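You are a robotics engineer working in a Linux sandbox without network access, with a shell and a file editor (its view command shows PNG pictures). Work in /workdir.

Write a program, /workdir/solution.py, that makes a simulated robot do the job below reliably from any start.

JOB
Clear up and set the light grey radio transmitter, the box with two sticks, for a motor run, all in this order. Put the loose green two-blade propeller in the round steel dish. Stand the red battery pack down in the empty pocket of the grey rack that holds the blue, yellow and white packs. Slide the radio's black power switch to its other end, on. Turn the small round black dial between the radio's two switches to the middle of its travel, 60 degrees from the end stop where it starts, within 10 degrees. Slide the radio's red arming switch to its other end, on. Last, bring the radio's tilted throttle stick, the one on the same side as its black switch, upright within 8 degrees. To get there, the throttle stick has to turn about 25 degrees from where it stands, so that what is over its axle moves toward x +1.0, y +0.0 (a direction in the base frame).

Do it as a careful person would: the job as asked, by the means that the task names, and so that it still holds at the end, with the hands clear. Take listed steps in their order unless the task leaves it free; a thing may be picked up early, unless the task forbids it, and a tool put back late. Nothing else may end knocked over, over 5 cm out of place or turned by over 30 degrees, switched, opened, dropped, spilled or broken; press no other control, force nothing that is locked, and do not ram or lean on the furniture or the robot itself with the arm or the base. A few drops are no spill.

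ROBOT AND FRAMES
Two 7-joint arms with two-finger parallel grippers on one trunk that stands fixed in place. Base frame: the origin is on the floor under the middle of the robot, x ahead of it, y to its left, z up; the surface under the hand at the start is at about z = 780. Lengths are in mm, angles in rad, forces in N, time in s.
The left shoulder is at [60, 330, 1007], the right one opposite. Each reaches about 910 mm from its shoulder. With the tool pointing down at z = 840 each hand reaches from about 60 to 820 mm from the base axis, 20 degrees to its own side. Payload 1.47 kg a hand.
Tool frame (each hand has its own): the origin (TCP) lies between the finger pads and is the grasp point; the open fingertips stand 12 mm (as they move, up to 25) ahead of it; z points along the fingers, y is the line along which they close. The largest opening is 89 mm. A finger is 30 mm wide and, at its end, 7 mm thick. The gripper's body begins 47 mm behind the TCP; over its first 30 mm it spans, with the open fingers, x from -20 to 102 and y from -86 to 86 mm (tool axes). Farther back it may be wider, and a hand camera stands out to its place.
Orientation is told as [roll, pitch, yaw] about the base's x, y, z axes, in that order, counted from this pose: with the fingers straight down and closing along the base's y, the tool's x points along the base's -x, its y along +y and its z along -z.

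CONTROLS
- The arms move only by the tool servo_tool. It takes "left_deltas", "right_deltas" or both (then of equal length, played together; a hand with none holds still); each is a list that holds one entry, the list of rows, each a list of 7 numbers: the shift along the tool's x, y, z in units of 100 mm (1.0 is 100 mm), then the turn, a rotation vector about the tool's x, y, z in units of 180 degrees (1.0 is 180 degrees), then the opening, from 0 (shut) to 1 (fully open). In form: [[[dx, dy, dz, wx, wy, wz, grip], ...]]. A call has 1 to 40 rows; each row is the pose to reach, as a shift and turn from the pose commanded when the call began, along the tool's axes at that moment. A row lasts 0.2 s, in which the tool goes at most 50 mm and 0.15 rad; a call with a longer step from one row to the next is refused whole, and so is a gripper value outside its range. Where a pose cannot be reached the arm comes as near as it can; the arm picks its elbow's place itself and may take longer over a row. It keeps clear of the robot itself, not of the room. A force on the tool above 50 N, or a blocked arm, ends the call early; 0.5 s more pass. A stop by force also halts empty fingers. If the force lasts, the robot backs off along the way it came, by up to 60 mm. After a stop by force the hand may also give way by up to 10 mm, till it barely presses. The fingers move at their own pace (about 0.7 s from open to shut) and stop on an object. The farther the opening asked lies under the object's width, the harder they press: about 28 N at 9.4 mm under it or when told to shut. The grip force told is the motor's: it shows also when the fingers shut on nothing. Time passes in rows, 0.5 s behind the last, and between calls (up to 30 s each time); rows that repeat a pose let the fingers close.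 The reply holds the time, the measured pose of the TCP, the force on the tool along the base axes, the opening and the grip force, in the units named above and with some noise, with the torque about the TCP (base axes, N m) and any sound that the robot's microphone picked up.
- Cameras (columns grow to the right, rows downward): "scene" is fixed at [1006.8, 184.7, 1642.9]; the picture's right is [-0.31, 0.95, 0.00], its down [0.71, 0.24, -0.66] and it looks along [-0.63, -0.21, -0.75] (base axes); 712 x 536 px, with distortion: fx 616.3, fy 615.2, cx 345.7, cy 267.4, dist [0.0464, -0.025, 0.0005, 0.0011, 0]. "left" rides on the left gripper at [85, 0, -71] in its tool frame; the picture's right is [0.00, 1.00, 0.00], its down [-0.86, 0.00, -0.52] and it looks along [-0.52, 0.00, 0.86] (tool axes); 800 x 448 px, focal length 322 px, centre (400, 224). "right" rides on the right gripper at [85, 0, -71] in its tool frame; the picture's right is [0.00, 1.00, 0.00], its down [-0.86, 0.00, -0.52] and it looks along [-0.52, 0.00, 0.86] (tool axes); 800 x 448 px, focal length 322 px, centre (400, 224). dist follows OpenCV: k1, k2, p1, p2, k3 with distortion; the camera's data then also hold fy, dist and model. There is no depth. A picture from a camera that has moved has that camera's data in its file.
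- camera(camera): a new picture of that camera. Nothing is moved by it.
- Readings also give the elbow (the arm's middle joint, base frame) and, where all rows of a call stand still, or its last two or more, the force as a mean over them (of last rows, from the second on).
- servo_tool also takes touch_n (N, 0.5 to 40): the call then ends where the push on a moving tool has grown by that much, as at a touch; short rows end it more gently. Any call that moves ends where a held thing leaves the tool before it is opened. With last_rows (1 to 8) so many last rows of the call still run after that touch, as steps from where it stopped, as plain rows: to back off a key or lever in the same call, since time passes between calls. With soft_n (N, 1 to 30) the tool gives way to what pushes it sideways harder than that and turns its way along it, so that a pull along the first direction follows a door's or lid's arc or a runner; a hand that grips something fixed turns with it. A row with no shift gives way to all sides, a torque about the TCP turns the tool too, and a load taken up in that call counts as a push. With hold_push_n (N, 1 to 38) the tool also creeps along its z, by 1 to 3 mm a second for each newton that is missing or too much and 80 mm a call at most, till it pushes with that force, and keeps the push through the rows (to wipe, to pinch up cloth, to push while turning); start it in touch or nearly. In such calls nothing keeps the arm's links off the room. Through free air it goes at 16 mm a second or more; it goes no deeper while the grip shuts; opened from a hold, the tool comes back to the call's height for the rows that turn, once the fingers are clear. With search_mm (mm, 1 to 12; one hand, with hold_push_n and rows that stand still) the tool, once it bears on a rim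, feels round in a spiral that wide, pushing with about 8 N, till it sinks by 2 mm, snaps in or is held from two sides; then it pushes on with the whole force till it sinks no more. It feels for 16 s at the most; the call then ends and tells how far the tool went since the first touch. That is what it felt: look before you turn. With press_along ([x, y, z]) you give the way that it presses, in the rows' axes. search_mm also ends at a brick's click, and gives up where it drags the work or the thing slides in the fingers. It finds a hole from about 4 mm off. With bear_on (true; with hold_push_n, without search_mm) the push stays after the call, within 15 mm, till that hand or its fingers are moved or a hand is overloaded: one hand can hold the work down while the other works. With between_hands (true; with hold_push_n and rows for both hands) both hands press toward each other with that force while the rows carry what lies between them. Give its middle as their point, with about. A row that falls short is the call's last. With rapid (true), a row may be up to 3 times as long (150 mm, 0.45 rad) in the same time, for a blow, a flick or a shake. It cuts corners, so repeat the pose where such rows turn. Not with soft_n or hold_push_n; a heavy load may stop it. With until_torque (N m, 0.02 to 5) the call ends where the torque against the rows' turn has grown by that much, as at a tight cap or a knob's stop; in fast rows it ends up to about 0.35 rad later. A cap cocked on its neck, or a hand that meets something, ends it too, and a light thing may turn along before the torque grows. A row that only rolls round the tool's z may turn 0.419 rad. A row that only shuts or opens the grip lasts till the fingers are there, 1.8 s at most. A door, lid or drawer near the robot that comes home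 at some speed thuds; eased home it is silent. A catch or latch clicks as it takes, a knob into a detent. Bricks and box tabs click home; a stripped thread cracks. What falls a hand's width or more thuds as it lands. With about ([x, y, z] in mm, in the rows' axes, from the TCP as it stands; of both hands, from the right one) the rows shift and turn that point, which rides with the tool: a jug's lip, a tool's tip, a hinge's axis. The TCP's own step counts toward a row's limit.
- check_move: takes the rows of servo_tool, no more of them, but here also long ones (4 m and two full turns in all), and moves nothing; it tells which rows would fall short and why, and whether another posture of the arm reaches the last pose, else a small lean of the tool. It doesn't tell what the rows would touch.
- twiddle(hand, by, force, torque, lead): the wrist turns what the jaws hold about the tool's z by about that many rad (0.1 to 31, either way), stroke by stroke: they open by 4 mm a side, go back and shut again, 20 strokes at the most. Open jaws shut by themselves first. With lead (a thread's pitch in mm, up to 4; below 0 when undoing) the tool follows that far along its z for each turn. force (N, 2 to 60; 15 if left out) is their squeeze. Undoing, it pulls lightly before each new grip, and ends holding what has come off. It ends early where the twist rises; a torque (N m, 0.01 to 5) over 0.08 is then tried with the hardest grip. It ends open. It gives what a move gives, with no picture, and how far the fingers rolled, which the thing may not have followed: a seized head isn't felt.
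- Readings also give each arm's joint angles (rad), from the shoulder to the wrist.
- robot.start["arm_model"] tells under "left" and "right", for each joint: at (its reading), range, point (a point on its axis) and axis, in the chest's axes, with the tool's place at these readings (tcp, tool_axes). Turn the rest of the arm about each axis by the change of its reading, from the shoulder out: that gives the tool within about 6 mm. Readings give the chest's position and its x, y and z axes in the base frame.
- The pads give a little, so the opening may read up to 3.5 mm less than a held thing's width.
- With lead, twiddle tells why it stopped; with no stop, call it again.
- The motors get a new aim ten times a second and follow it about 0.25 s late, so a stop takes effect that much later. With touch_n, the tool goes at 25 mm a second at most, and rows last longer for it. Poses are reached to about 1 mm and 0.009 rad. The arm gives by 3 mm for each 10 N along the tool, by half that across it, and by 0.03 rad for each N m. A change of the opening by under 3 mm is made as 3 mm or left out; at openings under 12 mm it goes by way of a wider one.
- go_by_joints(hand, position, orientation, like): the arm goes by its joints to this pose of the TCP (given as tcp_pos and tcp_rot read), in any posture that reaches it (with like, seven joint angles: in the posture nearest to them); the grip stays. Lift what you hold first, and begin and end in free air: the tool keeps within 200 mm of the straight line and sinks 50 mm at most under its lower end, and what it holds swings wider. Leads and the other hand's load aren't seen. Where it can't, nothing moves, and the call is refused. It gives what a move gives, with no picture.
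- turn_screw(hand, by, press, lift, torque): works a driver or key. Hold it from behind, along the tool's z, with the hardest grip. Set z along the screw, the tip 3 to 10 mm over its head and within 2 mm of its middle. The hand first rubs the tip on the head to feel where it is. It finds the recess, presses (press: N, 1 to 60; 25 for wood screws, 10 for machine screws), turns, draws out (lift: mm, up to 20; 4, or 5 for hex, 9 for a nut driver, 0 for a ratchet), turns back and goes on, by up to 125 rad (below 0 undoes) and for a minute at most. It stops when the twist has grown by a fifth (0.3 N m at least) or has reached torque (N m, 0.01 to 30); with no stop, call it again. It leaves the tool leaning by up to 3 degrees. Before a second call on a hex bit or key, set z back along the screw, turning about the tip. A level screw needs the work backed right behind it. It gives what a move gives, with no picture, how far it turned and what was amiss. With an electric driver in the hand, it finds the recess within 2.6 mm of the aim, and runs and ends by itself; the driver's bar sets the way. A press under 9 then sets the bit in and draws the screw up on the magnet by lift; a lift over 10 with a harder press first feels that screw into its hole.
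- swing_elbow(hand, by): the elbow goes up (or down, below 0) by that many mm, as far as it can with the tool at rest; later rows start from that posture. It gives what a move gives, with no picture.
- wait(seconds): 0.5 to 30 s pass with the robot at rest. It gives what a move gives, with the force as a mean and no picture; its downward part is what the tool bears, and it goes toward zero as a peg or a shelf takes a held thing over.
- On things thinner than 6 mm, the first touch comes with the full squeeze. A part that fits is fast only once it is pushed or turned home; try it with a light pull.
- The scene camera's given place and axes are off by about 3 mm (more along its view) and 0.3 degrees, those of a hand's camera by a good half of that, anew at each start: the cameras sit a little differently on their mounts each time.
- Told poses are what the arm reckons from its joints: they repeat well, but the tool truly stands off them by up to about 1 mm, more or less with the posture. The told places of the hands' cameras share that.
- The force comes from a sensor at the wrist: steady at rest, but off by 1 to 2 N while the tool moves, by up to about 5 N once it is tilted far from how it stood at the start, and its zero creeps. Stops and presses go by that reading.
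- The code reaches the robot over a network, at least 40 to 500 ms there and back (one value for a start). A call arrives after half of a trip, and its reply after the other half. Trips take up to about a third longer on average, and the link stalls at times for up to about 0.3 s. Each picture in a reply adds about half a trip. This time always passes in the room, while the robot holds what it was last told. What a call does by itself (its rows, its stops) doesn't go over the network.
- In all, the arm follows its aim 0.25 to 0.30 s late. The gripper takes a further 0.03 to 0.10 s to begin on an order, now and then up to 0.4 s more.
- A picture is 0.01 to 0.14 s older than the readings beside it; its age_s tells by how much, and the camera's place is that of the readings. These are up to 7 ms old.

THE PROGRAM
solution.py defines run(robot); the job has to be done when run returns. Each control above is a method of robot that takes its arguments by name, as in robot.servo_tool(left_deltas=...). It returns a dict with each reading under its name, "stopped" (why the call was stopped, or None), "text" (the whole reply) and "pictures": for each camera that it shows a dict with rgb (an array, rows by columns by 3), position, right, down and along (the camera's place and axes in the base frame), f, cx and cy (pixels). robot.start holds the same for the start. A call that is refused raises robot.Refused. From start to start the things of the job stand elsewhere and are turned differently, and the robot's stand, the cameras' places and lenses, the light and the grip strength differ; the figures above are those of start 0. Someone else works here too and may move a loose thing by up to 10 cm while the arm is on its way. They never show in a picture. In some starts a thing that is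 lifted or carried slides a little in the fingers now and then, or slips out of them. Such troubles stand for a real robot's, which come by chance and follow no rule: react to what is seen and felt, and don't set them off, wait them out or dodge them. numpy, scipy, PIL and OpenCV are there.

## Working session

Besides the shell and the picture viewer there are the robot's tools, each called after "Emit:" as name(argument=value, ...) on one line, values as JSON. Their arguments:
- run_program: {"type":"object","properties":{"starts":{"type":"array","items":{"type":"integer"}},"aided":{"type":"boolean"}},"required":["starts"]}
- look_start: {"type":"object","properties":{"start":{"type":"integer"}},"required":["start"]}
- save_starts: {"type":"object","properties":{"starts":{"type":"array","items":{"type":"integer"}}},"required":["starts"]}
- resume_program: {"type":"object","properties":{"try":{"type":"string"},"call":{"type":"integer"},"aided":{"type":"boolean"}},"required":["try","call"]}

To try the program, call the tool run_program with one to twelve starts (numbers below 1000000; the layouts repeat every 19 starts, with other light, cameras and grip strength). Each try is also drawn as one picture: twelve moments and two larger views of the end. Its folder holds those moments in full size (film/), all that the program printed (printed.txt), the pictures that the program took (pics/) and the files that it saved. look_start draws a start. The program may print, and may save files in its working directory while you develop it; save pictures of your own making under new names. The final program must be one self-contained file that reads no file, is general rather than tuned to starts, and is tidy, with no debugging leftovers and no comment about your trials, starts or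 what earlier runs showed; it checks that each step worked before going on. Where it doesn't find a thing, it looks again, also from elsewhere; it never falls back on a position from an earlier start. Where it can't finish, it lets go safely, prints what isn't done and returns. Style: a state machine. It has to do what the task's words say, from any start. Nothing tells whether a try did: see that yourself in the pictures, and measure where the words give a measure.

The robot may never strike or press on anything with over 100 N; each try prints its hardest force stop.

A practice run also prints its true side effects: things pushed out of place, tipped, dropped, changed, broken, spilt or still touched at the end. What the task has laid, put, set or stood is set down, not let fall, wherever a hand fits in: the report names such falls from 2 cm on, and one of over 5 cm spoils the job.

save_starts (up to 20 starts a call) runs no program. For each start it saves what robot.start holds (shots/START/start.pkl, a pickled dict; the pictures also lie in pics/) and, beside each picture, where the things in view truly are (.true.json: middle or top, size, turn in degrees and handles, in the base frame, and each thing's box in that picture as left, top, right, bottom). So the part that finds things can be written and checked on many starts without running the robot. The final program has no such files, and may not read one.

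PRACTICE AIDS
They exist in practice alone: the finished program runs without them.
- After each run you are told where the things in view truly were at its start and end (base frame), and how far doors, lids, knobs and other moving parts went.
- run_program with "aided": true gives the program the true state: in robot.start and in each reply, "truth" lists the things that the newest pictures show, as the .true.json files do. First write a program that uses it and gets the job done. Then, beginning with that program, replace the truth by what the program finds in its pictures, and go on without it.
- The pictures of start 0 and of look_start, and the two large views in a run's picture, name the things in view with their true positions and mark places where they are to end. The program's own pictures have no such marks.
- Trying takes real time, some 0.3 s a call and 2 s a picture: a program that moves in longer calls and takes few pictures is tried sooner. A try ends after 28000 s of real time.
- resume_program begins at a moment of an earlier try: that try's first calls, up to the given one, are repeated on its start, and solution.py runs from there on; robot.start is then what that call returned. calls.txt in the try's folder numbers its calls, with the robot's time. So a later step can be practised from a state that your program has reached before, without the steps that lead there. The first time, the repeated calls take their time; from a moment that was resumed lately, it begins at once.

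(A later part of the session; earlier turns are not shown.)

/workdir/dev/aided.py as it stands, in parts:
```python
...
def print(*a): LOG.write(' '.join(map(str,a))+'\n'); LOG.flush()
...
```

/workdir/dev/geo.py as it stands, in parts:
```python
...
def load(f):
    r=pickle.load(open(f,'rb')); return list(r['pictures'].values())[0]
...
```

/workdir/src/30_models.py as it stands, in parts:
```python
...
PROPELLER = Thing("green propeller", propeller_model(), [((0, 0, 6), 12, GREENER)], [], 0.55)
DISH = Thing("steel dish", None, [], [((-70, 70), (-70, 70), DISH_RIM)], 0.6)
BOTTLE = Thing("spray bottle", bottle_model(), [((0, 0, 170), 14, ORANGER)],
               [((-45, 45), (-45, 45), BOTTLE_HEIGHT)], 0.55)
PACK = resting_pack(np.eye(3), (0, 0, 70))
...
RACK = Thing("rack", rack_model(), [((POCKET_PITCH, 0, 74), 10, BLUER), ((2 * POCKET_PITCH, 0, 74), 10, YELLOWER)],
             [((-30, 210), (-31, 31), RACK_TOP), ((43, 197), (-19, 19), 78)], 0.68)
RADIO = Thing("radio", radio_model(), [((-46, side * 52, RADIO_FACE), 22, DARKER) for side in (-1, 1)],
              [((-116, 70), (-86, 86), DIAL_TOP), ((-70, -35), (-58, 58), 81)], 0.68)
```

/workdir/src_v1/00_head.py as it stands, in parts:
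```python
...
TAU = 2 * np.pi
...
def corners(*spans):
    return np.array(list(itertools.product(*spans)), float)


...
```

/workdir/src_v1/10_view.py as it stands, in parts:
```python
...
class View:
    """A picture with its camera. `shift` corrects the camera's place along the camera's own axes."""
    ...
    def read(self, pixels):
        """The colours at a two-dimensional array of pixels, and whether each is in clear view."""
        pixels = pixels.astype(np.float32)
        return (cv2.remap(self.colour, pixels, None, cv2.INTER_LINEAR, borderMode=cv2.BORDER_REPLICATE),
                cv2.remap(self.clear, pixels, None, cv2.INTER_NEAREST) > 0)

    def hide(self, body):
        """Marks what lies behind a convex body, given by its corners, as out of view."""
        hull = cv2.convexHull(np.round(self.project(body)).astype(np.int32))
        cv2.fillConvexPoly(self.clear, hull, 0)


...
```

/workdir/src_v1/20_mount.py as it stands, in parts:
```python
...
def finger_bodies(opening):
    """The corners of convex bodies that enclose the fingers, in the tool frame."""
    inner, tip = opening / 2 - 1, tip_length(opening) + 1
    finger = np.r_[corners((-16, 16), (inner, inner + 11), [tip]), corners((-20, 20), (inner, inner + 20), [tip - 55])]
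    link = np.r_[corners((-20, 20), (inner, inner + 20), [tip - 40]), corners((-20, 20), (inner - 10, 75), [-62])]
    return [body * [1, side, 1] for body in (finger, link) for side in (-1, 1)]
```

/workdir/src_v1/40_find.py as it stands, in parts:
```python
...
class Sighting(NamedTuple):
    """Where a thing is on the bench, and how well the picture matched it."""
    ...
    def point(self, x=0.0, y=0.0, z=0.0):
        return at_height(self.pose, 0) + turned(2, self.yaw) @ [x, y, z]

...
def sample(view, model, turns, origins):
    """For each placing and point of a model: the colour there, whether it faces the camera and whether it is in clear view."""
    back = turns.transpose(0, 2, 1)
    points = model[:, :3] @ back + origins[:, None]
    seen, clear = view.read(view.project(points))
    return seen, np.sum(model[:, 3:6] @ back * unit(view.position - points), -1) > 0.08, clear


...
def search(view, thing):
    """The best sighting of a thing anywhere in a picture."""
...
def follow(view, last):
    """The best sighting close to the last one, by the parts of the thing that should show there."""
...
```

```bash
cd /workdir && cat dev/lib.py dev/tail.py dev/build.sh dev/sheet.py dev/stat.py; ls runs runs/007_start13 runs/007_start17
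```

```text
import glob,sys,pickle,re
sys.path.insert(0,'/workdir/dev')
from truth import truth,start
for f in sorted(glob.glob('/workdir/src/*.py')): exec(compile(open(f).read(),f,'exec'))
def runs(): return sorted(glob.glob('/workdir/runs/005_*'))+sorted(glob.glob('/workdir/runs/006_*'))+sorted(glob.glob('/workdir/runs/004_*'))
_C={}
def calib(run):
    if run not in _C:
        d=start(int(run.split('start')[-1]))
        _C[run]={s:mount_error(d['pictures'][s],d[s+'_grip_width'])[0] for s in('left','right')}
    return _C[run]
def shots(pat,rs=None):
    for run in rs or runs():
        for f in sorted(glob.glob(run+'/[0-9]*.pkl')):
            if '00_start' not in f and re.fullmatch(r'\d+_('+pat+r')\.pkl',f.split('/')[-1]):
                d=pickle.load(open(f,'rb')); s=d['side']; p=d['pictures'][s]
                v=View(p,calib(run)[s]); v.rgb=p['rgb']; v.name=f.split('runs/')[1]; v.d=d; v.side=s; v.pic=p
                v.tcp=np.array(d['reading'][s+'_tcp_pos']); v.R=Rotation.from_euler('xyz',d['reading'][s+'_tcp_rot']).as_matrix()@np.diag([-1.,1,-1]); v.width=d['reading'][s+'_grip_width']
                v.T=lambda n,d=d:[t for t in d['truth'] if t['name']==n]
                for b in finger_bodies(v.width): v.hide(b@v.R.T+v.tcp)
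                yield v
def orth(v,c,z,half,res,yaw=0):
    a=np.arange(-half[0],half[0],res); b=np.arange(-half[1],half[1],res)
    A,B=np.meshgrid(a,b,indexing='ij'); cs,sn=np.cos(yaw),np.sin(yaw)
    P=np.stack([c[0]+cs*A-sn*B,c[1]+sn*A+cs*B,np.full_like(A,z)],-1)
    return cv2.remap(v.rgb,v.project(P).astype(np.float32),None,cv2.INTER_CUBIC)
from geo import grid
def tri(views,pix):
    A=0;b=0
    for v,p in zip(views,pix):
        d=unit(np.r_[(np.array(p)-v.centre)/v.focus,1]@v.axes); M=np.eye(3)-np.outer(d,d); A=A+M; b=b+M@v.position
    return np.linalg.solve(A,b)

def startviews(ss=range(19)):
    for s in ss:
        d=start(s); T=truth(s)
        for c in ('scene','left','right'):
            p=d['pictures'][c]
            v=View(p) if c=='scene' else View(p,mount_error(p,d[c+'_grip_width'])[0])
            if c!='scene':
                R=Rotation.from_euler('xyz',d[c+'_tcp_rot']).as_matrix()@np.diag([-1.,1,-1])
                for b in finger_bodies(d[c+'_grip_width']): v.hide(b@R.T+d[c+'_tcp_pos'])
            v.rgb=p['rgb']; v.name=f'{s}/{c}'; v.T=lambda n,T=T:[t for t in T if t['name']==n]; v.kind=c
            yield v
def true_pose(v,name):
    if name=='PROPELLER': t=v.T('two-blade test propeller'); per=np.pi
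    if name=='PACK': t=[t for t in v.T('flight pack') if t['centre'][2]<819 and t['tilt']<3]; per=np.pi
    if name=='RACK': t=v.T('first rack pocket'); per=TAU
    if name=='DISH': t=v.T('dish'); per=1e-9
    if name=='BOTTLE': t=[dict(centre=t['pivot'],yaw=0) for t in v.T('alcohol spray bottle trigger')]; per=1e-9
    if name=='RADIO':
        t=v.T('model dial'); r=v.T('radio transmitter'); per=TAU
        if t: t=[dict(t[0],yaw=r[0]['yaw']+90 if r else 0)]
    if not t: return None,per
    t=t[0]; return np.r_[t.get('centre',t.get('top'))[:2],np.radians(t['yaw'])],per


# ======== development logging
import pickle as _pk, traceback as _tb, time as _time
_LOG = open('log.txt', 'w'); _N = [0]; _STATE = ['']
def _log(*a): _LOG.write(' '.join(map(str, a)) + '\n'); _LOG.flush()
def _fmt(r):
    if isinstance(r, Sighting): return f"{r.thing.name}{'' if r.thing is not PACK_ON_SIDE else '(side)'}{'' if r.thing is not PACK_ON_LABEL else '(label)'} ({r.pose[0]:.1f},{r.pose[1]:.1f},{np.degrees(r.yaw):.1f}) m{r.match:.2f}"
    if isinstance(r, Pose): return f"{np.round(r.position,1)} y{np.degrees(wrap(r.yaw)):.0f} l{np.degrees(r.lean):.0f}"
    if isinstance(r, (tuple, list)): return '(' + ', '.join(map(_fmt, r)) + ')'
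    if isinstance(r, (float, np.floating, np.ndarray)): return str(np.round(np.asarray(r, float), 2))
    return str(r)
def _wrapf(name):
    f = globals()[name]
    def g(*a, **k):
        r = f(*a, **k); _log('     ', name, _fmt(r)); return r
    globals()[name] = g
for _n in ('search', 'follow', 'read_hold', 'read_switch', 'read_dial', 'read_stick', 'green_in_dish', 'mount_error'): _wrapf(_n)
def _wraps(s):
    f = getattr(Job, s.name.lower())
    def g(self):
        _STATE[0] = s.name.lower(); _log('==', s.name, 't', self.hand.reading['time_s'])
        try: return f(self)
        except Exception as e: _log('!! ', type(e).__name__, e); raise
    setattr(Job, s.name.lower(), g)
for _s in State:
    if _s is not State.DONE: _wraps(_s)
_f0 = Hand.follow
def _follow(self, poses, **o):
    try: return _f0(self, poses, **o)
    finally:
        extra = [x[:110] for x in self.reading['text'].split('\n') if not x.startswith(('left_', 'right_', 'chest', 'time_s')) and 'joints allow' not in x]
        _log('  ', self.side[0], len(poses), _fmt(poses[-1]), 'top', round(max(p.position[2] for p in poses)), 'err', np.round(self.pose.position - poses[-1].position, 1), 'F', self.told('force'), 'w', self.told('grip_width'), 'c', _N[0], extra or '')
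Hand.follow = _follow
class _Proxy:
    def __init__(s, r): s._r = r; s.start = r.start; s.Refused = r.Refused; s.last = r.start; s.k = 0
    def servo_tool(s, **k): _N[0] += 1; s.last = s._r.servo_tool(**k); return s.last
    def check_move(s, **k):
        _N[0] += 1; r = s._r.check_move(**k)
        if 'fall short' in r['text']: _log('      check', list(k), r['text'][:260].replace('\n', ' '))
        return r
    def camera(s, camera):
        _N[0] += 1; r = s._r.camera(camera=camera); s.k += 1
        d = dict(r); d['reading'] = {k: v for k, v in s.last.items() if k not in ('truth', 'pictures')}; d['side'] = camera
        d.setdefault('truth', [])
        _pk.dump(d, open(f'{s.k:02d}_{_STATE[0]}.pkl', 'wb')); _log('    pic', s.k, camera); return r
    def __getattr__(s, n): return getattr(s._r, n)
def run(robot):
    _pk.dump(dict(robot.start), open('00_start.pkl', 'wb'))
    try: Job(_Proxy(robot)).run()
    except Exception: _log(_tb.format_exc()); raise
#!/bin/bash
cd /workdir; cat src/*.py > solution.py; [ "$1" = final ] || cat dev/tail.py >> solution.py; python -c "import ast;ast.parse(open('solution.py').read())"; wc -l solution.py
import sys,cv2,numpy as np,pickle
out=sys.argv[1]; n=int(sys.argv[2]); ims=[]
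for f in sys.argv[3:]:
    if f.endswith('.pkl'): im=list(pickle.load(open(f,'rb'))['pictures'].values())[0]['rgb'][...,::-1].copy()
    else: im=cv2.imread(f)
    if ims and im.shape!=ims[0].shape: im=cv2.resize(im,ims[0].shape[1::-1])
    cv2.putText(im,'/'.join(f.split('/')[-3:]).replace('/pics',''),(5,18),0,0.55,(0,255,255),1); ims.append(im)
while len(ims)%n: ims.append(np.zeros_like(ims[0]))
cv2.imwrite(out,np.vstack([np.hstack(ims[i:i+n]) for i in range(0,len(ims),n)]),[1,93])
import sys,glob,re,collections,numpy as np
S=collections.defaultdict(list)
for pat in sys.argv[1:]:
  for run in sorted(glob.glob(f'/workdir/runs/{pat}')):
    st='';k=0;ev=[]
    for l in open(run+'/log.txt'):
        if l.startswith('=='): st=l.split()[1]
        if l.startswith('!!') or 'check [' in l or 'left the tool' in l: ev.append(st+': '+l.strip()[:150])
        m=re.match(r'\s+follow (.*) \(.*m(-?[\d.]+)',l)
        if m: S['follow '+m[1]+' '+st].append(float(m[2]))
        m=re.match(r'\s+(read_switch|read_dial|read_stick) \(.*, ([\d.]+)\)',l)
        if m: S[m[1]].append(float(m[2]))
        m=re.match(r'\s+green_in_dish ([\d.]+)',l)
        if m: S['green'].append(float(m[1]))
        m=re.match(r'\s+mount_error .*, ([\d.]+)\)',l)
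        if m: S['mount'].append(float(m[1]))
    if ev: print(run.split('/')[-1],*ev[:8],sep='\n    ')
for k,v in sorted(S.items()): print(k,len(v),np.sort(v)[:5],np.median(v))
runs:
002_start0
003_start0
004_start0
004_start12
004_start5
005_start1
005_start10
005_start11
005_start2
005_start3
005_start4
005_start6
005_start7
005_start8
005_start9
006_start0
006_start5
007_start12
007_start13
007_start14
007_start15
007_start16
007_start17
007_start18
007_start3

runs/007_start13:
00_start.pkl
01_survey.pkl
02_survey.pkl
03_survey.pkl
04_survey.pkl
05_take_propeller.pkl
06_take_propeller.pkl
07_take_propeller.pkl
08_take_propeller.pkl
09_take_propeller.pkl
10_take_propeller.pkl
11_take_propeller.pkl
12_lay_propeller.pkl
13_check_dish.pkl
14_check_dish.pkl
15_take_propeller.pkl
16_take_propeller.pkl
17_take_propeller.pkl
18_take_propeller.pkl
19_take_propeller.pkl
20_take_propeller.pkl
21_take_propeller.pkl
22_take_propeller.pkl
23_take_propeller.pkl
24_take_propeller.pkl
25_take_propeller.pkl
calls.txt
film
film.png
log.txt
pics
printed.txt
solution.py

runs/007_start17:
00_start.pkl
01_survey.pkl
02_survey.pkl
03_survey.pkl
04_survey.pkl
05_take_propeller.pkl
06_take_propeller.pkl
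07_take_propeller.pkl
08_take_propeller.pkl
09_lay_propeller.pkl
10_check_dish.pkl
11_check_dish.pkl
12_check_dish.pkl
13_take_pack.pkl
14_take_pack.pkl
15_take_pack.pkl
16_take_pack.pkl
17_take_pack.pkl
18_take_pack.pkl
19_take_pack.pkl
20_take_pack.pkl
21_take_pack.pkl
22_take_pack.pkl
23_take_pack.pkl
24_take_pack.pkl
25_take_pack.pkl
26_take_pack.pkl
27_take_pack.pkl
28_take_pack.pkl
29_take_pack.pkl
30_take_pack.pkl
31_take_pack.pkl
32_take_pack.pkl
33_take_pack.pkl
calls.txt
film
film.png
log.txt
pics
printed.txt
solution.py
```

```bash
cd /workdir && head -80 runs/007_start13/log.txt | cut -c1-170; echo; sed -n 50,100p runs/007_start17/log.txt | cut -c1-170; python dev/sheet.py /tmp/a.jpg 2 runs/007_start13/1[2345]_*.pkl runs/007_start17/1[3456]_*.pkl
```

```text
== SURVEY t 0.0
   l 1 [ 373.2  118.2 1138. ] y0 l0 top 1138 err [0. 0. 0.] F [ 0.1 -0.1 -0.1] w 88.7 c 1 
   l 8 [ 330.   329.9 1100. ] y34 l0 top 1138 err [-0.3  0.2 -0.3] F [0.1 0.  0. ] w 88.7 c 2 
    pic 1 left
      mount_error ([-0.64 -0.21  1.49], 0.92)
   r 1 [ 421.  -259.8 1164.5] y0 l0 top 1164 err [ 0.  -0.1  0. ] F [-0.1  0.1  0.2] w 88.7 c 4 
   r 7 [ 330.  -330.1 1100. ] y-34 l0 top 1164 err [-0.3  0.3 -0.4] F [0.  0.  0.3] w 88.7 c 5 
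    pic 2 right
      mount_error ([ 1.02 -0.77  4.23], 0.94)
      search spray bottle (312.8,-564.1,132.6) m0.55
      search spray bottle (439.0,444.0,343.8) m0.44
      search spray bottle (554.5,-473.5,233.7) m0.46
      search radio (634.9,-43.5,0.1) m0.84
      search radio (632.9,-37.4,1.8) m0.72
      search radio (629.3,-39.5,0.0) m0.78
      search rack (607.9,202.1,85.9) m0.72
      search rack (603.5,207.1,86.5) m0.80
      search rack (212.2,-625.9,4.6) m0.55
      search red pack (377.5,327.4,68.8) m0.62
      search red pack (371.3,333.1,247.9) m0.81
      search red pack (423.0,-470.2,279.6) m0.49
    pic 3 scene
      search steel dish (592.5,-502.5,0.0) m0.95
      search steel dish (815.0,117.5,0.0) m0.36
      search steel dish (585.0,-500.0,0.0) m0.78
   r 10 [ 572.5 -478.3 1010. ] y-60 l0 top 1100 err [ 0.1  0.1 -0.4] F [ 0.  -0.2  0.2] w 88.7 c 9 
    pic 4 right
      search steel dish (585.0,-500.0,0.0) m0.84
== TAKE_PROPELLER t 20.4
    pic 5 scene
      search green propeller (423.8,-569.8,368.3) m0.33
      search green propeller (701.8,361.1,348.4) m0.26
      search green propeller (313.9,-352.6,292.5) m0.82
   r 10 [ 292.2 -340.1 1010. ] y-30 l0 top 1010 err [ 0.4 -0.2 -0.3] F [0.3 0.  0.3] w 88.7 c 13 
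    pic 6 right
      search green propeller (313.5,-352.1,113.3) m0.73
   r 7 [ 313.5 -352.1  887. ] y-67 l0 top 1010 err [-0.3 -0.4  0.5] F [0.1 0.  0.3] w 39.7 c 16 
    pic 7 right
      follow green propeller (314.2,-351.5,113.2) m0.72
      search green propeller (313.9,-351.4,293.1) m0.73
   r 1 [ 314.2 -351.5  887. ] y-67 l0 top 887 err [-0.1  0.2  0.6] F [0.1 0.1 0. ] w 39.7 c 18 
   r 21 [ 314.2 -351.5  807. ] y-67 l0 top 883 err [ 0.1 -0.4 -0.5] F [ 0.  -0.2  0.2] w 39.7 c 19 
    pic 8 right
      follow green propeller (326.2,-363.5,117.5) m-0.02
      search green propeller (399.1,-312.4,305.7) m0.54
!!  Setback the green propeller isn't where it was
   r 7 [ 314.2 -351.5  897. ] y-67 l0 top 897 err [0.1 0.3 0.7] F [ 0.2 -0.2  0.3] w 39.7 c 21 
== TAKE_PROPELLER t 38.7
   r 5 [ 301.7 -329.8 1010. ] y-60 l0 top 1010 err [-0.2  0.8 -0.1] F [0.3 0.  0.1] w 39.7 c 23 
    pic 9 right
      search green propeller (400.9,-312.4,126.3) m0.61
   r 6 [ 400.9 -312.4  887. ] y-54 l0 top 1010 err [0.  0.  0.3] F [ 0.1 -0.1  0.1] w 39.7 c 26 
    pic 10 right
      follow green propeller (401.9,-312.2,125.3) m0.71
      search green propeller (401.5,-312.3,305.1) m0.72
   r 1 [ 401.9 -312.2  887. ] y-55 l0 top 887 err [ 0.3  0.1 -0.2] F [0.3 0.  0.1] w 39.7 c 28 
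   r 21 [ 401.9 -312.2  807. ] y-55 l0 top 883 err [ 0.2 -0.4 -0.3] F [ 0.1 -0.3  0.1] w 39.7 c 29 
    pic 11 right
      follow green propeller (401.4,-311.6,125.4) m0.68
      search green propeller (401.1,-311.7,305.3) m0.68
   r 3 [ 401.9 -312.2  807. ] y-55 l0 top 807 err [ 0.2 -0.4 -0.2] F [ 0.2 -0.3  0.1] w 11.5 c 31 
== LAY_PROPELLER t 53.1
   r 16 [ 585. -500.  864.] y-85 l0 top 864 err [-0.7 -1.   0. ] F [ 0.3  0.  -0.2] w 11.5 c 33 
    pic 12 right
      follow steel dish (585.0,-500.0,0.0) m0.62
      search steel dish (585.0,-500.0,0.0) m0.62
   r 9 [ 585. -500.  829.] y-85 l0 top 860 err [0.1 0.2 0.3] F [0.5 0.  0.3] w 11.5 c 35 
   r 10 [ 585. -500.  815.] y-85 l0 top 828 err [0.2 0.7 4.8] F [0.3 0.  0.3] w 11.5 c 36 ['stopped in row 9 (right hand): the force on the tool changed by as much as was
   r 3 [ 585.  -500.   819.8] y-85 l0 top 820 err [-0.6  0.4  0.2] F [ 0.4 -0.1  0. ] w 29.4 c 37 
== CHECK_DISH t 64.5
   r 7 [ 585.  -500.   909.8] y-85 l0 top 910 err [0.1 0.1 0.3] F [ 0.3 -0.1  0. ] w 29.4 c 38 
   r 3 [ 585.  -500.   909.8] y-85 l0 top 910 err [0. 0. 0.] F [ 0.3  0.1 -0.1] w 88.3 c 39 
   r 5 [ 585. -475. 1010.] y-90 l0 top 1010 err [-0.1  0.1  0.4] F [ 0.4 -0.3 -0.1] w 88.3 c 41 
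    pic 13 right
      search steel dish (585.0,-500.0,0.0) m0.83
    pic 14 right
      green_in_dish 143.75
== TAKE_PROPELLER t 70.3
   r 9 [ 388.9 -290.  1010. ] y-60 l0 top 1010 err [0.6 0.1 0. ] F [ 0.4  0.  -0.3] w 88.3 c 45 
    pic 15 right

      follow steel dish (535.0,-500.0,0.0) m0.57
      search steel dish (535.0,-500.0,0.0) m0.57
   r 9 [ 535. -500.  829.] y-46 l0 top 860 err [0.1 0.5 0.3] F [ 0.1 -0.1  0.3] w 11.7 c 25 
   r 10 [ 535. -500.  815.] y-46 l0 top 828 err [-0.2  0.   5.5] F [0.1 0.2 0.7] w 11.7 c 26 ['stopped in row 8 (right hand): the force on the tool changed by as much as 
   r 3 [ 535.  -500.   820.5] y-46 l0 top 820 err [-0.2  0.   0. ] F [0.2 0.2 0.5] w 29.6 c 27 
== CHECK_DISH t 50.8
   r 6 [ 535. -500.  910.] y-46 l0 top 910 err [ 0.  -0.3 -0.6] F [0.2 0.1 0.3] w 29.6 c 28 
   r 3 [ 535. -500.  910.] y-46 l0 top 910 err [ 0.4 -0.3 -0.1] F [0.  0.1 0.1] w 88.5 c 29 
   r 5 [ 522.5 -478.3 1010. ] y-60 l0 top 1010 err [ 0.  -0.2 -0.1] F [0.1 0.1 0.2] w 88.5 c 31 
    pic 10 right
      search steel dish (535.0,-500.0,0.0) m0.87
    pic 11 right
      green_in_dish 387.5
   r 9 [ 330.  -329.9 1100. ] y-34 l0 top 1100 err [-0.5 -0.4  0.2] F [ 0.2 -0.1  0.5] w 88.5 c 34 
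   l 8 [ 498.3  252.2 1010. ] y30 l0 top 1100 err [ 0.1 -0.1 -0.1] F [0.2 0.3 0.2] w 88.9 c 36 
    pic 12 left
      search rack (431.8,286.0,345.7) m0.84
== TAKE_PACK t 63.5
   l 8 [ 380.3  441.7 1010. ] y60 l0 top 1010 err [-0.3 -0.1  0.4] F [ 0.   0.5 -0.1] w 88.9 c 39 
    pic 13 left
      search red pack (393.1,462.9,167.8) m0.83
      search red pack(side) (425.6,465.9,150.8) m0.63
      search red pack(label) (412.1,507.4,255.9) m0.56
   l 17 [393.1 462.9 918. ] y168 l0 top 1010 err [ 0.3 -0.3  0.3] F [0.  0.2 0. ] w 69.8 c 42 
    pic 14 left
      follow red pack (392.7,462.7,167.0) m0.81
      search red pack (392.8,463.0,347.5) m0.81
   l 1 [392.7 462.7 918. ] y167 l0 top 918 err [-0.2  0.5  0.1] F [0.1 0.1 0.4] w 69.8 c 44 
   l 21 [392.7 462.7 838. ] y167 l0 top 914 err [-0.4  0.   0. ] F [0.2 0.4 0.2] w 69.8 c 45 
    pic 15 left
      follow red pack (393.6,462.7,167.4) m0.47
      search red pack (486.4,486.1,28.7) m0.47
!!  Setback the red pack isn't where it was
   l 5 [392.7 462.7 910. ] y167 l0 top 910 err [-0.4 -0.2 -0.4] F [-0.2  0.2  0.6] w 69.8 c 47 
== TAKE_PACK t 84.6
   l 5 [ 414.3  450.2 1010. ] y150 l0 top 1010 err [ 0.5 -0.5  0.4] F [0.  0.2 0. ] w 69.8 c 49 
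    pic 16 left
      search red pack (393.0,463.2,347.5) m0.80
      search red pack(side) (400.2,466.3,162.3) m0.59
      search red pack(label) (388.9,472.2,165.4) m0.59
   l 5 [393.  463.2 918. ] y168 l0 top 1010 err [-0.4 -0.3 -0.4] F [0.2 0.3 0.2] w 69.8 c 52 
    pic 17 left
      follow red pack (392.9,462.8,347.2) m0.82
      search red pack (393.0,462.9,347.3) m0.82
   l 1 [392.9 462.8 918. ] y167 l0 top 918 err [-0.2  0.1 -0.2] F [0.2 0.2 0.2] w 69.8 c 54 
   l 21 [392.9 462.8 838. ] y167 l0 top 914 err [0.6 0.1 0.4] F [0.5 0.4 0.7] w 69.8 c 55 
    pic 18 left
      follow red pack (393.6,462.8,347.9) m0.47
      search red pack (487.0,485.6,29.7) m0.46
!!  Setback the red pack isn't where it was
   l 5 [392.9 462.8 910. ] y167 l0 top 910 err [-0.1  0.1  0.4] F [-0.1  0.2  0.2] w 69.8 c 57 
```

View /tmp/a.jpg

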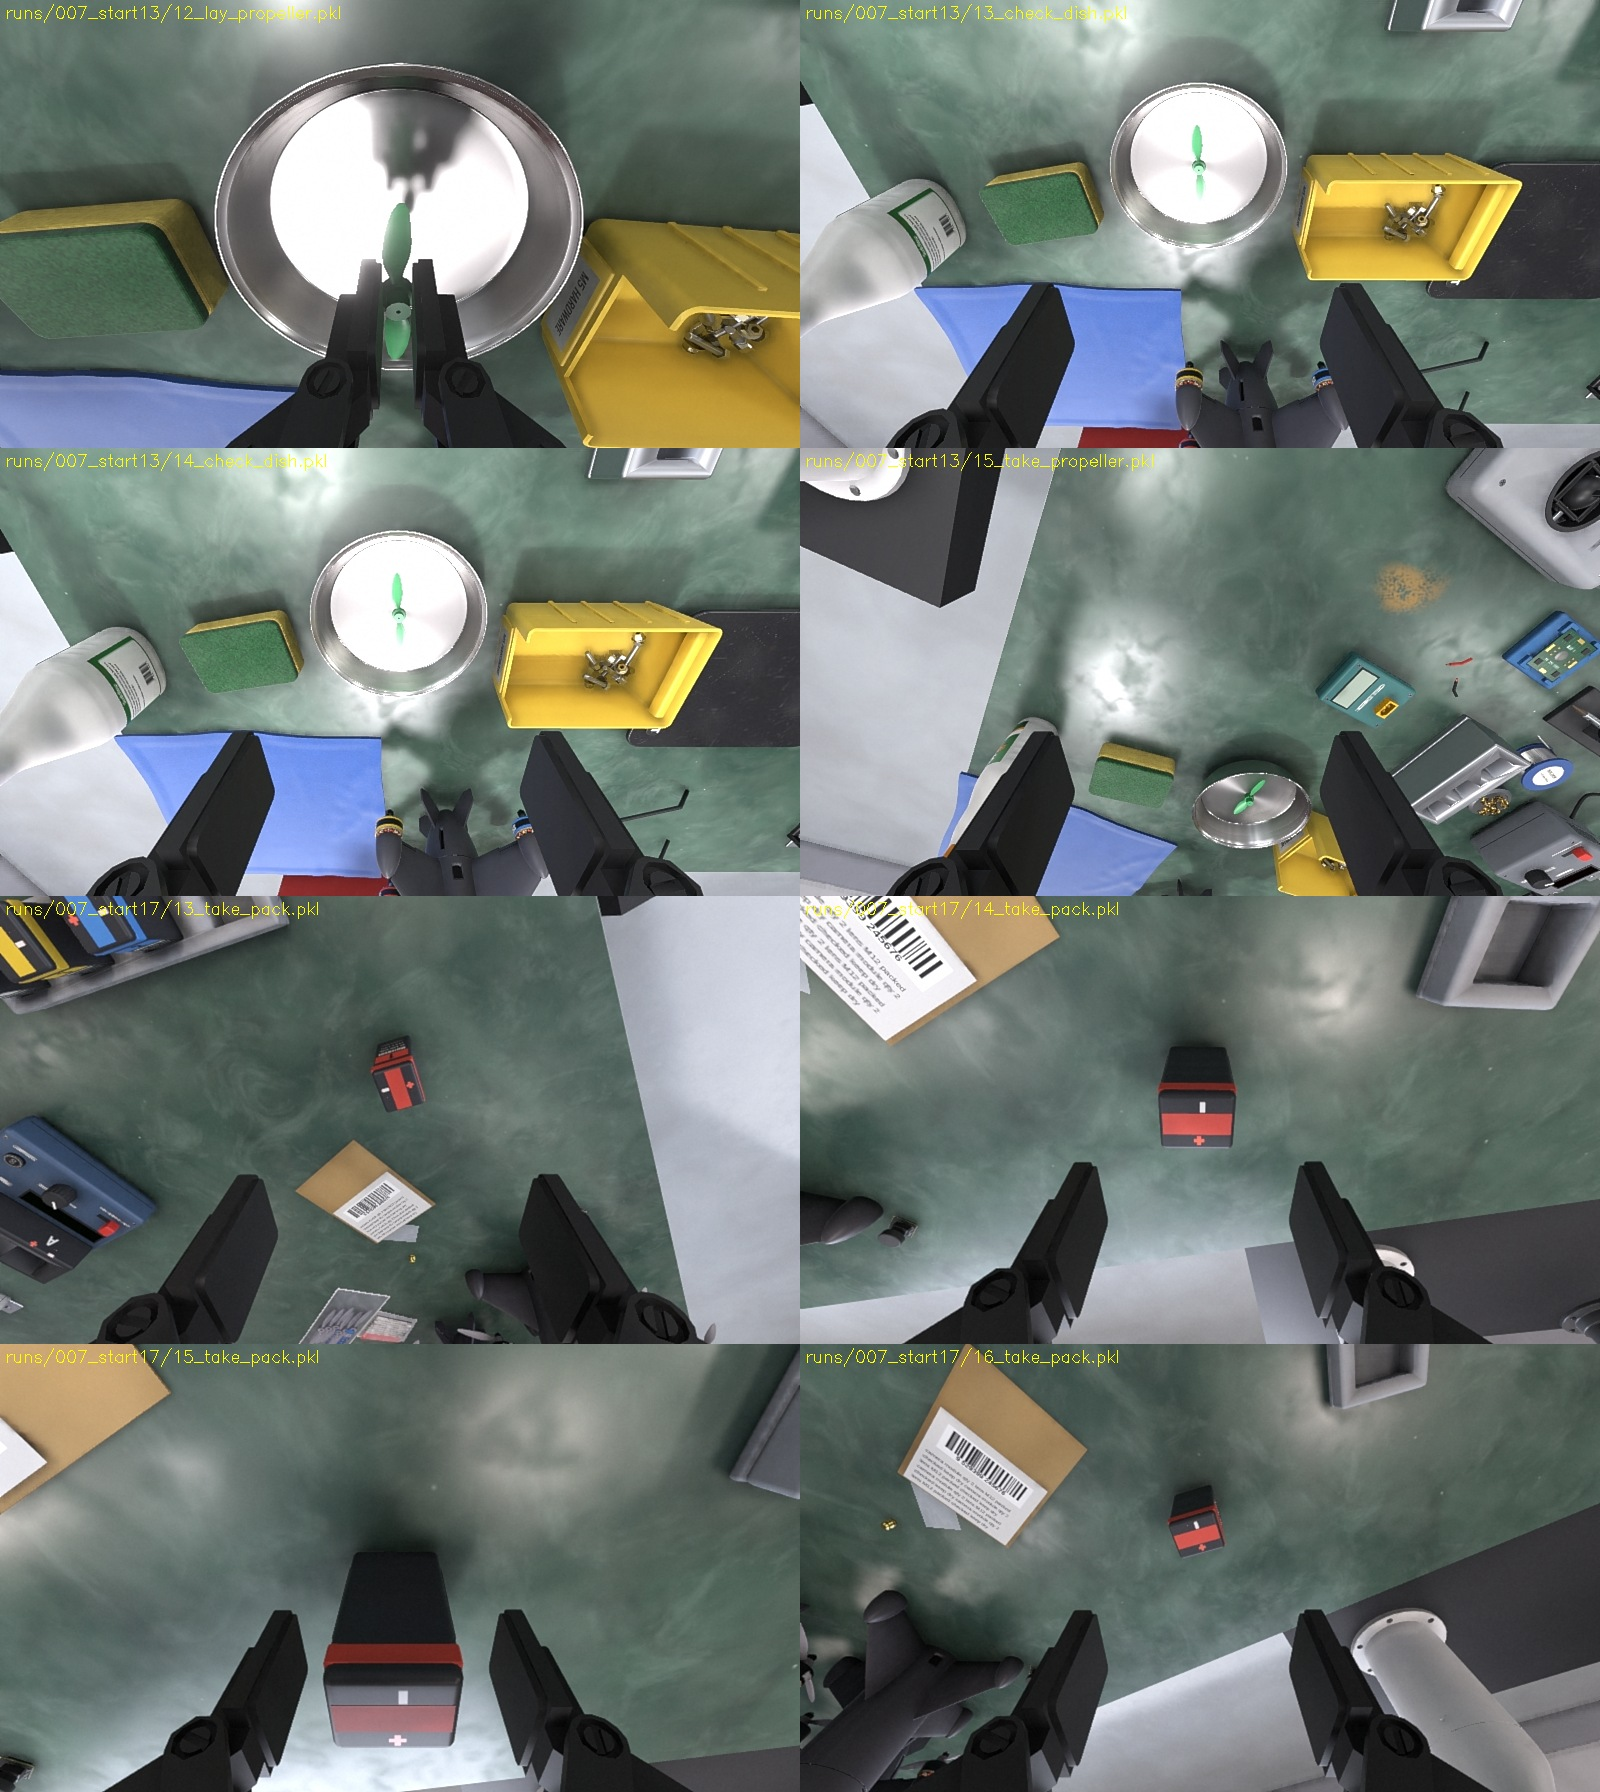

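```bash
cd /workdir/dev && cat t1.py truth.py; ls; ls ../shots
```

```text
from lib import *
import time
names=sys.argv[1].split(',')
def rep(label,views,name):
    good=[];bad=[];t0=time.time();n=0
    for v in views:
        S=search(v,globals()[name]); p,per=true_pose(v,name); n+=1
        if p is None: bad.append((round(float(S.match),2),v.name,'notruth',S.pose[:2].round().tolist())); continue
        e=np.r_[S.pose[:2]-p[:2],np.degrees(wrap(S.pose[2]-p[2],per))]
        if np.hypot(*e[:2])<(35 if name=='BOTTLE' else 18) and abs(e[2])<25: good.append(np.r_[S.match,e])
        else: bad.append((round(float(S.match),2),v.name,round(float(settle(v,globals()[name],p[None]).match),2)))
    g=np.array(good).reshape(-1,4); bad.sort(key=lambda b:-b[0])
    if len(g): print(name,label,'good',len(g),'/',n,'match',np.percentile(g[:,0],[0,10,50]).round(2),'rms',np.sqrt((g[:,1:]**2).mean(0)).round(1),'mean',g[:,1:].mean(0).round(1),'max',np.abs(g[:,1:]).max(0).round(1),'t %.2f'%((time.time()-t0)/n))
    print('     bad',bad[:5])
SV=list(startviews())
for name in names:
    rep('scene',[v for v in SV if v.kind=='scene'],name); rep('hands',[v for v in SV if v.kind!='scene'],name)
    for pat in dict(BOTTLE=['prop_far'],PROPELLER=['prop_far','prop','prop_low'],PACK=['pack_far','pack','pack_low'],RACK=['pack_far','pack_done'],DISH=['prop_far','dish','dish_low','dish_done'],RADIO=['radio_far','radio_done','sw_hover|sw_done','dial_hover|dial_done','thr_hover|thr_done'])[name]: rep(pat,shots(pat),name)
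import json,pickle,sys
def truth(s):
    out={}
    for c in ('scene','right','left'):
        for t in json.load(open(f'/workdir/shots/{s}/pics/000_{c}.true.json'))['things']:
            key=(t['name'],tuple(t.get('centre',t.get('top'))))
            out[key]=t
    return list(out.values())
def start(s): return pickle.load(open(f'/workdir/shots/{s}/start.pkl','rb'))
if __name__=='__main__':
  for s in range(19):
    d=start(s)
    print('==',s,d['left_tcp_pos'],d['right_tcp_pos'],d['left_tcp_rot'],d['chest position'],d['pictures']['scene']['position'],d['pictures']['scene']['along'],d['pictures']['scene']['f'], d['pictures']['scene']['rgb'].shape, d['pictures']['left']['f'])
    for t in truth(s):
        if t['name'] in('yaw gimbal','pitch gimbal'):continue
        print('  ',t['name'],t.get('centre',t.get('top')),t.get('size',''),t.get('yaw',''),t.get('axis',''),t.get('now',''),t.get('foot_top_z',''))
a.jpg
aided.py
b.jpg
base.py
build.sh
fing.py
geo.py
lib.py
m1.py
m2.py
m3.py
m_left_0.jpg
m_left_1.jpg
m_left_2.jpg
m_right_0.jpg
m_right_1.jpg
m_right_2.jpg
m_scene_0.jpg
m_scene_1.jpg
m_scene_2.jpg
montage.py
o1.txt
o2.txt
sheet.py
stat.py
t1.py
t2.py
t3.py
tail.py
truth.py
0
1
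10
11
12
13
14
15
16
17
18
2
3
4
5
6
7
8
9
```

```bash
cd /workdir/dev && cat >> lib.py <<'EOF'

def logged(pat):
    """pictures of unaided runs with what the log said about them"""
    for run in sorted(glob.glob('/workdir/runs/'+pat)):
        mount={}; cur=None; out=[]
        for l in open(run+'/log.txt'):
            m=re.match(r'\s+pic (\d+) (\w+)',l)
            if m: cur=dict(k=int(m[1]),side=m[2],res=[]); out.append(cur)
            m=re.match(r'\s+mount_error \(\[(.*)\], ',l)
            if m: mount[cur['side']]=np.array(m[1].split(),float)
            m=re.match(r'\s+(search|follow) (.*) \((.*),(.*),(.*)\) m(.*)',l)
            if m: cur['res'].append((m[1],m[2],np.array([float(m[3]),float(m[4]),np.radians(float(m[5]))]),float(m[6])))
        for c in out:
            f=glob.glob(f"{run}/{c['k']:02d}_*.pkl")[0]; d=pickle.load(open(f,'rb')); s=c['side']; p=d['pictures'][s]
            v=View(p,mount.get(s,(0,0,0))); v.rgb=p['rgb']; v.name=f.split('runs/')[1]; v.d=d; v.side=s; v.res=c['res']; v.state=f.split('/')[-1][3:-4]; v.run=run
            if s!='scene':
                v.tcp=np.array(d['reading'][s+'_tcp_pos']); v.R=Rotation.from_euler('xyz',d['reading'][s+'_tcp_rot']).as_matrix()@np.diag([-1.,1,-1]); v.width=d['reading'][s+'_grip_width']
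                for b in finger_bodies(v.width): v.hide(b@v.R.T+v.tcp)
            yield v
NAMED={'green propeller':PROPELLER,'red pack':PACK,'rack':RACK,'radio':RADIO,'spray bottle':BOTTLE,'steel dish':DISH}
EOF
cat > t4.py <<'EOF'
import lib,collections,sys
from lib import *
def variant(mode):
    def likeness(view, model, turns, origins):
        seen, facing, clear = sample(view, model, turns, origins)
        weight = (facing & clear)[..., None].astype(np.float32)
        count = weight.sum(1, keepdims=True) + 1e-3
        W=np.float32([0.6 if mode in 'CD' else 1, 1.4, 1.4])
        seen, painted = ((colours - (colours * weight).sum(1, keepdims=True) / count) * weight * W for colours in (seen, model[:, 6:9].astype(np.float32)))
        shared, sp, pp = (np.einsum("mnc,mnc->mc", a, b) for a, b in ((seen, painted), (seen, seen), (painted, painted)))
        if mode in 'AC':
            shared,sp,pp=shared.sum(1),sp.sum(1),pp.sum(1)
            ag = shared / (0.7 * np.sqrt(sp * pp) + 0.15 * (sp + pp) + 1e-3)
        else:
            ag = shared / (0.7 * np.sqrt(sp * pp) + 0.15 * (sp + pp) + 1e-3)
            ag=(ag*pp).sum(1)/(pp.sum(1)+1e-6)
        return ag * np.interp(count.ravel() / (facing.sum(1) + 1), (0.1, 0.35, 0.7, 1), (0, 0.85, 0.97, 1))
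    return likeness
cases=[]
for v in logged('00[67]*'):
    if v.side=='scene' or v.state in('seat_pack','check_rack'): continue
    if ('start13' in v.name and int(v.name.split('/')[1][:2])>14) or ('start17' in v.name and int(v.name.split('/')[1][:2])>18): continue
    for fn,n,p,m in v.res:
        if n in sys.argv[1].split(',') and (fn=='follow' and m>0.3 or fn=='search' and m>0.6 and len([r for r in v.res if r[0]=='follow'])==0 and v.state!='survey'): cases.append((v,fn,n,p,m))
print(len(cases))
for mode in sys.argv[2]:
    lib.likeness=variant(mode); R=collections.defaultdict(list)
    for v,fn,n,p,m in cases:
        th=NAMED[n]; s=lib.follow(v,Sighting(th,p,0)); kind='far' if fn=='search' else 'low' if v.tcp[2]<870 else 'hover'
        R[n,kind].append(s.match); R[n,kind+'shift'].append(-np.linalg.norm((s.pose-p)*[1,1,20]))
        if kind=='far':
            c=v.clear.copy(); S=Sighting(th,p,0)
            (a,b),(c0,d),h=th.boxes[0] if th.boxes else ((-40,40),(-10,10),10)
            v.hide(np.array([S.point(*q) for q in corners((a-5,b+5),(c0-5,d+5),(0,80 if th.boxes else 10))]))
            R[n,'false'].append(-lib.search(v,th).match); v.clear=c
    for k in sorted(R): print(mode,k,len(R[k]),np.sort(R[k])[:5].round(2),np.median(R[k]).round(2))
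EOF
python t4.py 'green propeller,red pack' ABCD
```

```text
64
A ('green propeller', 'false') 11 [-0.38 -0.35 -0.34 -0.34 -0.34] -0.3
A ('green propeller', 'far') 11 [0.61 0.68 0.73 0.73 0.73] 0.75
A ('green propeller', 'farshift') 11 [-0.13 -0.13 -0.09 -0.08 -0.07] -0.07
A ('green propeller', 'hover') 13 [0.57 0.68 0.7  0.71 0.72] 0.72
A ('green propeller', 'hovershift') 13 [-0.17 -0.14 -0.11 -0.1  -0.09] -0.08
A ('green propeller', 'low') 10 [0.5  0.66 0.67 0.68 0.68] 0.68
A ('green propeller', 'lowshift') 10 [-0.98 -0.31 -0.14 -0.11 -0.1 ] -0.08
A ('red pack', 'false') 10 [-0.57 -0.56 -0.55 -0.53 -0.52] -0.51
A ('red pack', 'far') 10 [0.8  0.8  0.82 0.83 0.83] 0.84
A ('red pack', 'farshift') 10 [-2.18 -0.11 -0.1  -0.09 -0.09] -0.08
A ('red pack', 'hover') 10 [0.79 0.81 0.82 0.82 0.88] 0.88
A ('red pack', 'hovershift') 10 [-0.13 -0.13 -0.13 -0.1  -0.08] -0.07
A ('red pack', 'low') 10 [0.47 0.47 0.57 0.59 0.74] 0.76
A ('red pack', 'lowshift') 10 [-0.11 -0.06 -0.04 -0.04 -0.04] -0.04
B ('green propeller', 'false') 11 [-0.65 -0.59 -0.57 -0.57 -0.55] -0.53
B ('green propeller', 'far') 11 [0.76 0.84 0.85 0.85 0.85] 0.86
B ('green propeller', 'farshift') 11 [-0.34 -0.3  -0.22 -0.2  -0.2 ] -0.16
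B ('green propeller', 'hover') 13 [0.81 0.84 0.85 0.85 0.86] 0.86
B ('green propeller', 'hovershift') 13 [-1.1  -0.42 -0.32 -0.29 -0.24] -0.19
B ('green propeller', 'low') 10 [0.8  0.84 0.85 0.86 0.86] 0.87
B ('green propeller', 'lowshift') 10 [-1.63 -1.6  -1.01 -0.97 -0.94] -0.77
B ('red pack', 'false') 10 [-0.61 -0.6  -0.6  -0.58 -0.57] -0.57
B ('red pack', 'far') 10 [0.8  0.83 0.83 0.84 0.84] 0.85
B ('red pack', 'farshift') 10 [-2.18 -0.12 -0.12 -0.1  -0.1 ] -0.1
B ('red pack', 'hover') 10 [0.88 0.88 0.88 0.88 0.88] 0.89
B ('red pack', 'hovershift') 10 [-0.18 -0.16 -0.14 -0.08 -0.08] -0.07
B ('red pack', 'low') 10 [0.72 0.72 0.77 0.79 0.85] 0.85
B ('red pack', 'lowshift') 10 [-0.35 -0.27 -0.22 -0.21 -0.17] -0.16
C ('green propeller', 'false') 11 [-0.47 -0.44 -0.41 -0.39 -0.39] -0.37
C ('green propeller', 'far') 11 [0.69 0.78 0.8  0.8  0.81] 0.81
C ('green propeller', 'farshift') 11 [-0.21 -0.16 -0.14 -0.13 -0.1 ] -0.1
C ('green propeller', 'hover') 13 [0.69 0.78 0.79 0.79 0.79] 0.81
C ('green propeller', 'hovershift') 13 [-0.43 -0.29 -0.18 -0.15 -0.12] -0.11
C ('green propeller', 'low') 10 [0.64 0.77 0.78 0.78 0.78] 0.78
C ('green propeller', 'lowshift') 10 [-0.98 -0.58 -0.51 -0.3  -0.19] -0.15
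C ('red pack', 'false') 10 [-0.61 -0.6  -0.6  -0.59 -0.59] -0.59
C ('red pack', 'far') 10 [0.84 0.86 0.86 0.86 0.87] 0.87
C ('red pack', 'farshift') 10 [-2.26 -0.18 -0.16 -0.13 -0.13] -0.11
C ('red pack', 'hover') 10 [0.86 0.88 0.88 0.88 0.91] 0.91
C ('red pack', 'hovershift') 10 [-0.17 -0.14 -0.13 -0.13 -0.09] -0.08
C ('red pack', 'low') 10 [0.57 0.58 0.69 0.7  0.83] 0.84
C ('red pack', 'lowshift') 10 [-0.21 -0.19 -0.18 -0.18 -0.11] -0.11
D ('green propeller', 'false') 11 [-0.65 -0.6  -0.57 -0.57 -0.55] -0.53
D ('green propeller', 'far') 11 [0.76 0.84 0.85 0.85 0.85] 0.86
D ('green propeller', 'farshift') 11 [-0.34 -0.3  -0.22 -0.2  -0.2 ] -0.16
D ('green propeller', 'hover') 13 [0.81 0.84 0.85 0.85 0.86] 0.86
D ('green propeller', 'hovershift') 13 [-1.1  -0.44 -0.32 -0.29 -0.24] -0.19
D ('green propeller', 'low') 10 [0.8  0.84 0.85 0.86 0.86] 0.87
D ('green propeller', 'lowshift') 10 [-1.63 -1.6  -1.01 -0.97 -0.94] -0.77
D ('red pack', 'false') 10 [-0.65 -0.64 -0.63 -0.63 -0.62] -0.62
D ('red pack', 'far') 10 [0.84 0.86 0.86 0.87 0.88] 0.88
D ('red pack', 'farshift') 10 [-2.26 -0.19 -0.19 -0.13 -0.13] -0.12
D ('red pack', 'hover') 10 [0.91 0.91 0.91 0.91 0.91] 0.91
D ('red pack', 'hovershift') 10 [-0.17 -0.15 -0.13 -0.12 -0.09] -0.08
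D ('red pack', 'low') 10 [0.76 0.76 0.81 0.83 0.88] 0.88
D ('red pack', 'lowshift') 10 [-0.37 -0.27 -0.25 -0.23 -0.2 ] -0.2
```

```bash
cd /workdir/dev && python - <<'EOF'
s=open('t4.py').read()
s=s.replace("""        else:
            ag = shared""","""        elif mode=='E':
            f=lambda shared,sp,pp: shared / (0.7 * np.sqrt(sp * pp) + 0.15 * (sp + pp) + 1e-3)
            ag=0.5*f(shared.sum(1),sp.sum(1),pp.sum(1))+0.5*(f(shared,sp,pp)*pp).sum(1)/(pp.sum(1)+1e-6)
        else:
            ag = shared""")
s=s.replace("        if kind=='far':","""        if kind!='far':
            rng=np.random.default_rng(0)
            for _ in range(3):
                a=rng.uniform(0,TAU); r=rng.uniform(25,80); q=lib.follow(v,Sighting(th,p+[r*np.cos(a),r*np.sin(a),rng.normal()*0.3],0))
                if np.linalg.norm((q.pose-p)[:2])>8: R[n,kind+'gone'].append(-q.match)
        if kind=='far':""")
s=s.replace("; R[n,kind+'shift'].append(-np.linalg.norm((s.pose-p)*[1,1,20]))","")
open('t4.py','w').write(s)
EOF
(python t4.py 'green propeller,red pack' AEB > o1.txt &  python t4.py 'rack,radio' AEB > o2.txt; wait); cat o1.txt o2.txt
```

```text
64
A ('green propeller', 'false') 11 [-0.38 -0.35 -0.34 -0.34 -0.34] -0.3
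A ('green propeller', 'far') 11 [0.61 0.68 0.73 0.73 0.73] 0.75
A ('green propeller', 'hover') 13 [0.57 0.68 0.7  0.71 0.72] 0.72
A ('green propeller', 'hovergone') 39 [-0.49 -0.4  -0.3  -0.17 -0.07] -0.02
A ('green propeller', 'low') 10 [0.5  0.66 0.67 0.68 0.68] 0.68
A ('green propeller', 'lowgone') 30 [-0.43 -0.37 -0.26 -0.12 -0.11] -0.03
A ('red pack', 'false') 10 [-0.57 -0.56 -0.55 -0.53 -0.52] -0.51
A ('red pack', 'far') 10 [0.8  0.8  0.82 0.83 0.83] 0.84
A ('red pack', 'hover') 10 [0.79 0.81 0.82 0.82 0.88] 0.88
A ('red pack', 'hovergone') 30 [-0.13 -0.12 -0.11 -0.1  -0.1 ] -0.02
A ('red pack', 'low') 10 [0.47 0.47 0.57 0.59 0.74] 0.76
A ('red pack', 'lowgone') 30 [-0.69 -0.37 -0.33 -0.23 -0.13] -0.02
E ('green propeller', 'false') 11 [-0.51 -0.47 -0.46 -0.44 -0.43] -0.41
E ('green propeller', 'far') 11 [0.68 0.77 0.79 0.79 0.79] 0.8
E ('green propeller', 'hover') 13 [0.69 0.77 0.78 0.78 0.78] 0.8
E ('green propeller', 'hovergone') 39 [-0.52 -0.47 -0.3  -0.24 -0.12] -0.02
E ('green propeller', 'low') 10 [0.65 0.76 0.77 0.77 0.77] 0.77
E ('green propeller', 'lowgone') 30 [-0.49 -0.45 -0.27 -0.18 -0.13] -0.05
E ('red pack', 'false') 10 [-0.57 -0.57 -0.57 -0.56 -0.55] -0.55
E ('red pack', 'far') 10 [0.8  0.82 0.83 0.83 0.84] 0.84
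E ('red pack', 'hover') 10 [0.83 0.85 0.85 0.85 0.88] 0.88
E ('red pack', 'hovergone') 30 [-0.15 -0.14 -0.13 -0.09 -0.09] -0.01
E ('red pack', 'low') 10 [0.59 0.6  0.67 0.69 0.8 ] 0.8
E ('red pack', 'lowgone') 30 [-0.77 -0.37 -0.35 -0.24 -0.14] -0.04
B ('green propeller', 'false') 11 [-0.65 -0.59 -0.57 -0.57 -0.55] -0.53
B ('green propeller', 'far') 11 [0.76 0.84 0.85 0.85 0.85] 0.86
B ('green propeller', 'hover') 13 [0.81 0.84 0.85 0.85 0.86] 0.86
B ('green propeller', 'hovergone') 39 [-0.55 -0.53 -0.31 -0.31 -0.19] -0.03
B ('green propeller', 'low') 10 [0.8  0.84 0.85 0.86 0.86] 0.87
B ('green propeller', 'lowgone') 30 [-0.56 -0.53 -0.28 -0.24 -0.15] -0.07
B ('red pack', 'false') 10 [-0.61 -0.6  -0.6  -0.58 -0.57] -0.57
B ('red pack', 'far') 10 [0.8  0.83 0.83 0.84 0.84] 0.85
B ('red pack', 'hover') 10 [0.88 0.88 0.88 0.88 0.88] 0.89
B ('red pack', 'hovergone') 30 [-0.17 -0.17 -0.16 -0.13 -0.09] -0.02
B ('red pack', 'low') 10 [0.72 0.72 0.77 0.79 0.85] 0.85
B ('red pack', 'lowgone') 30 [-0.69 -0.38 -0.36 -0.25 -0.16] -0.05
113
A ('rack', 'false') 9 [-0.44 -0.42 -0.4  -0.4  -0.39] -0.39
A ('rack', 'far') 9 [0.79 0.8  0.82 0.82 0.84] 0.84
A ('radio', 'hover') 80 [0.7  0.71 0.71 0.72 0.72] 0.77
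A ('radio', 'hovergone') 240 [-0.28 -0.26 -0.25 -0.25 -0.25] -0.08
A ('radio', 'low') 24 [0.63 0.64 0.65 0.66 0.66] 0.7
A ('radio', 'lowgone') 72 [-0.2  -0.2  -0.2  -0.19 -0.19] -0.07
E ('rack', 'false') 9 [-0.49 -0.45 -0.43 -0.39 -0.39] -0.39
E ('rack', 'far') 9 [0.79 0.79 0.82 0.82 0.84] 0.84
E ('radio', 'hover') 80 [0.71 0.72 0.72 0.73 0.73] 0.78
E ('radio', 'hovergone') 240 [-0.31 -0.29 -0.28 -0.27 -0.26] -0.09
E ('radio', 'low') 24 [0.63 0.66 0.67 0.68 0.68] 0.71
E ('radio', 'lowgone') 72 [-0.21 -0.2  -0.2  -0.2  -0.19] -0.08
B ('rack', 'false') 9 [-0.55 -0.49 -0.43 -0.41 -0.41] -0.41
B ('rack', 'far') 9 [0.79 0.79 0.82 0.82 0.84] 0.84
B ('radio', 'hover') 80 [0.72 0.73 0.73 0.73 0.74] 0.79
B ('radio', 'hovergone') 240 [-0.36 -0.34 -0.31 -0.3  -0.28] -0.09
B ('radio', 'low') 24 [0.63 0.66 0.69 0.7  0.7 ] 0.72
B ('radio', 'lowgone') 72 [-0.21 -0.2  -0.2  -0.2  -0.19] -0.08
```

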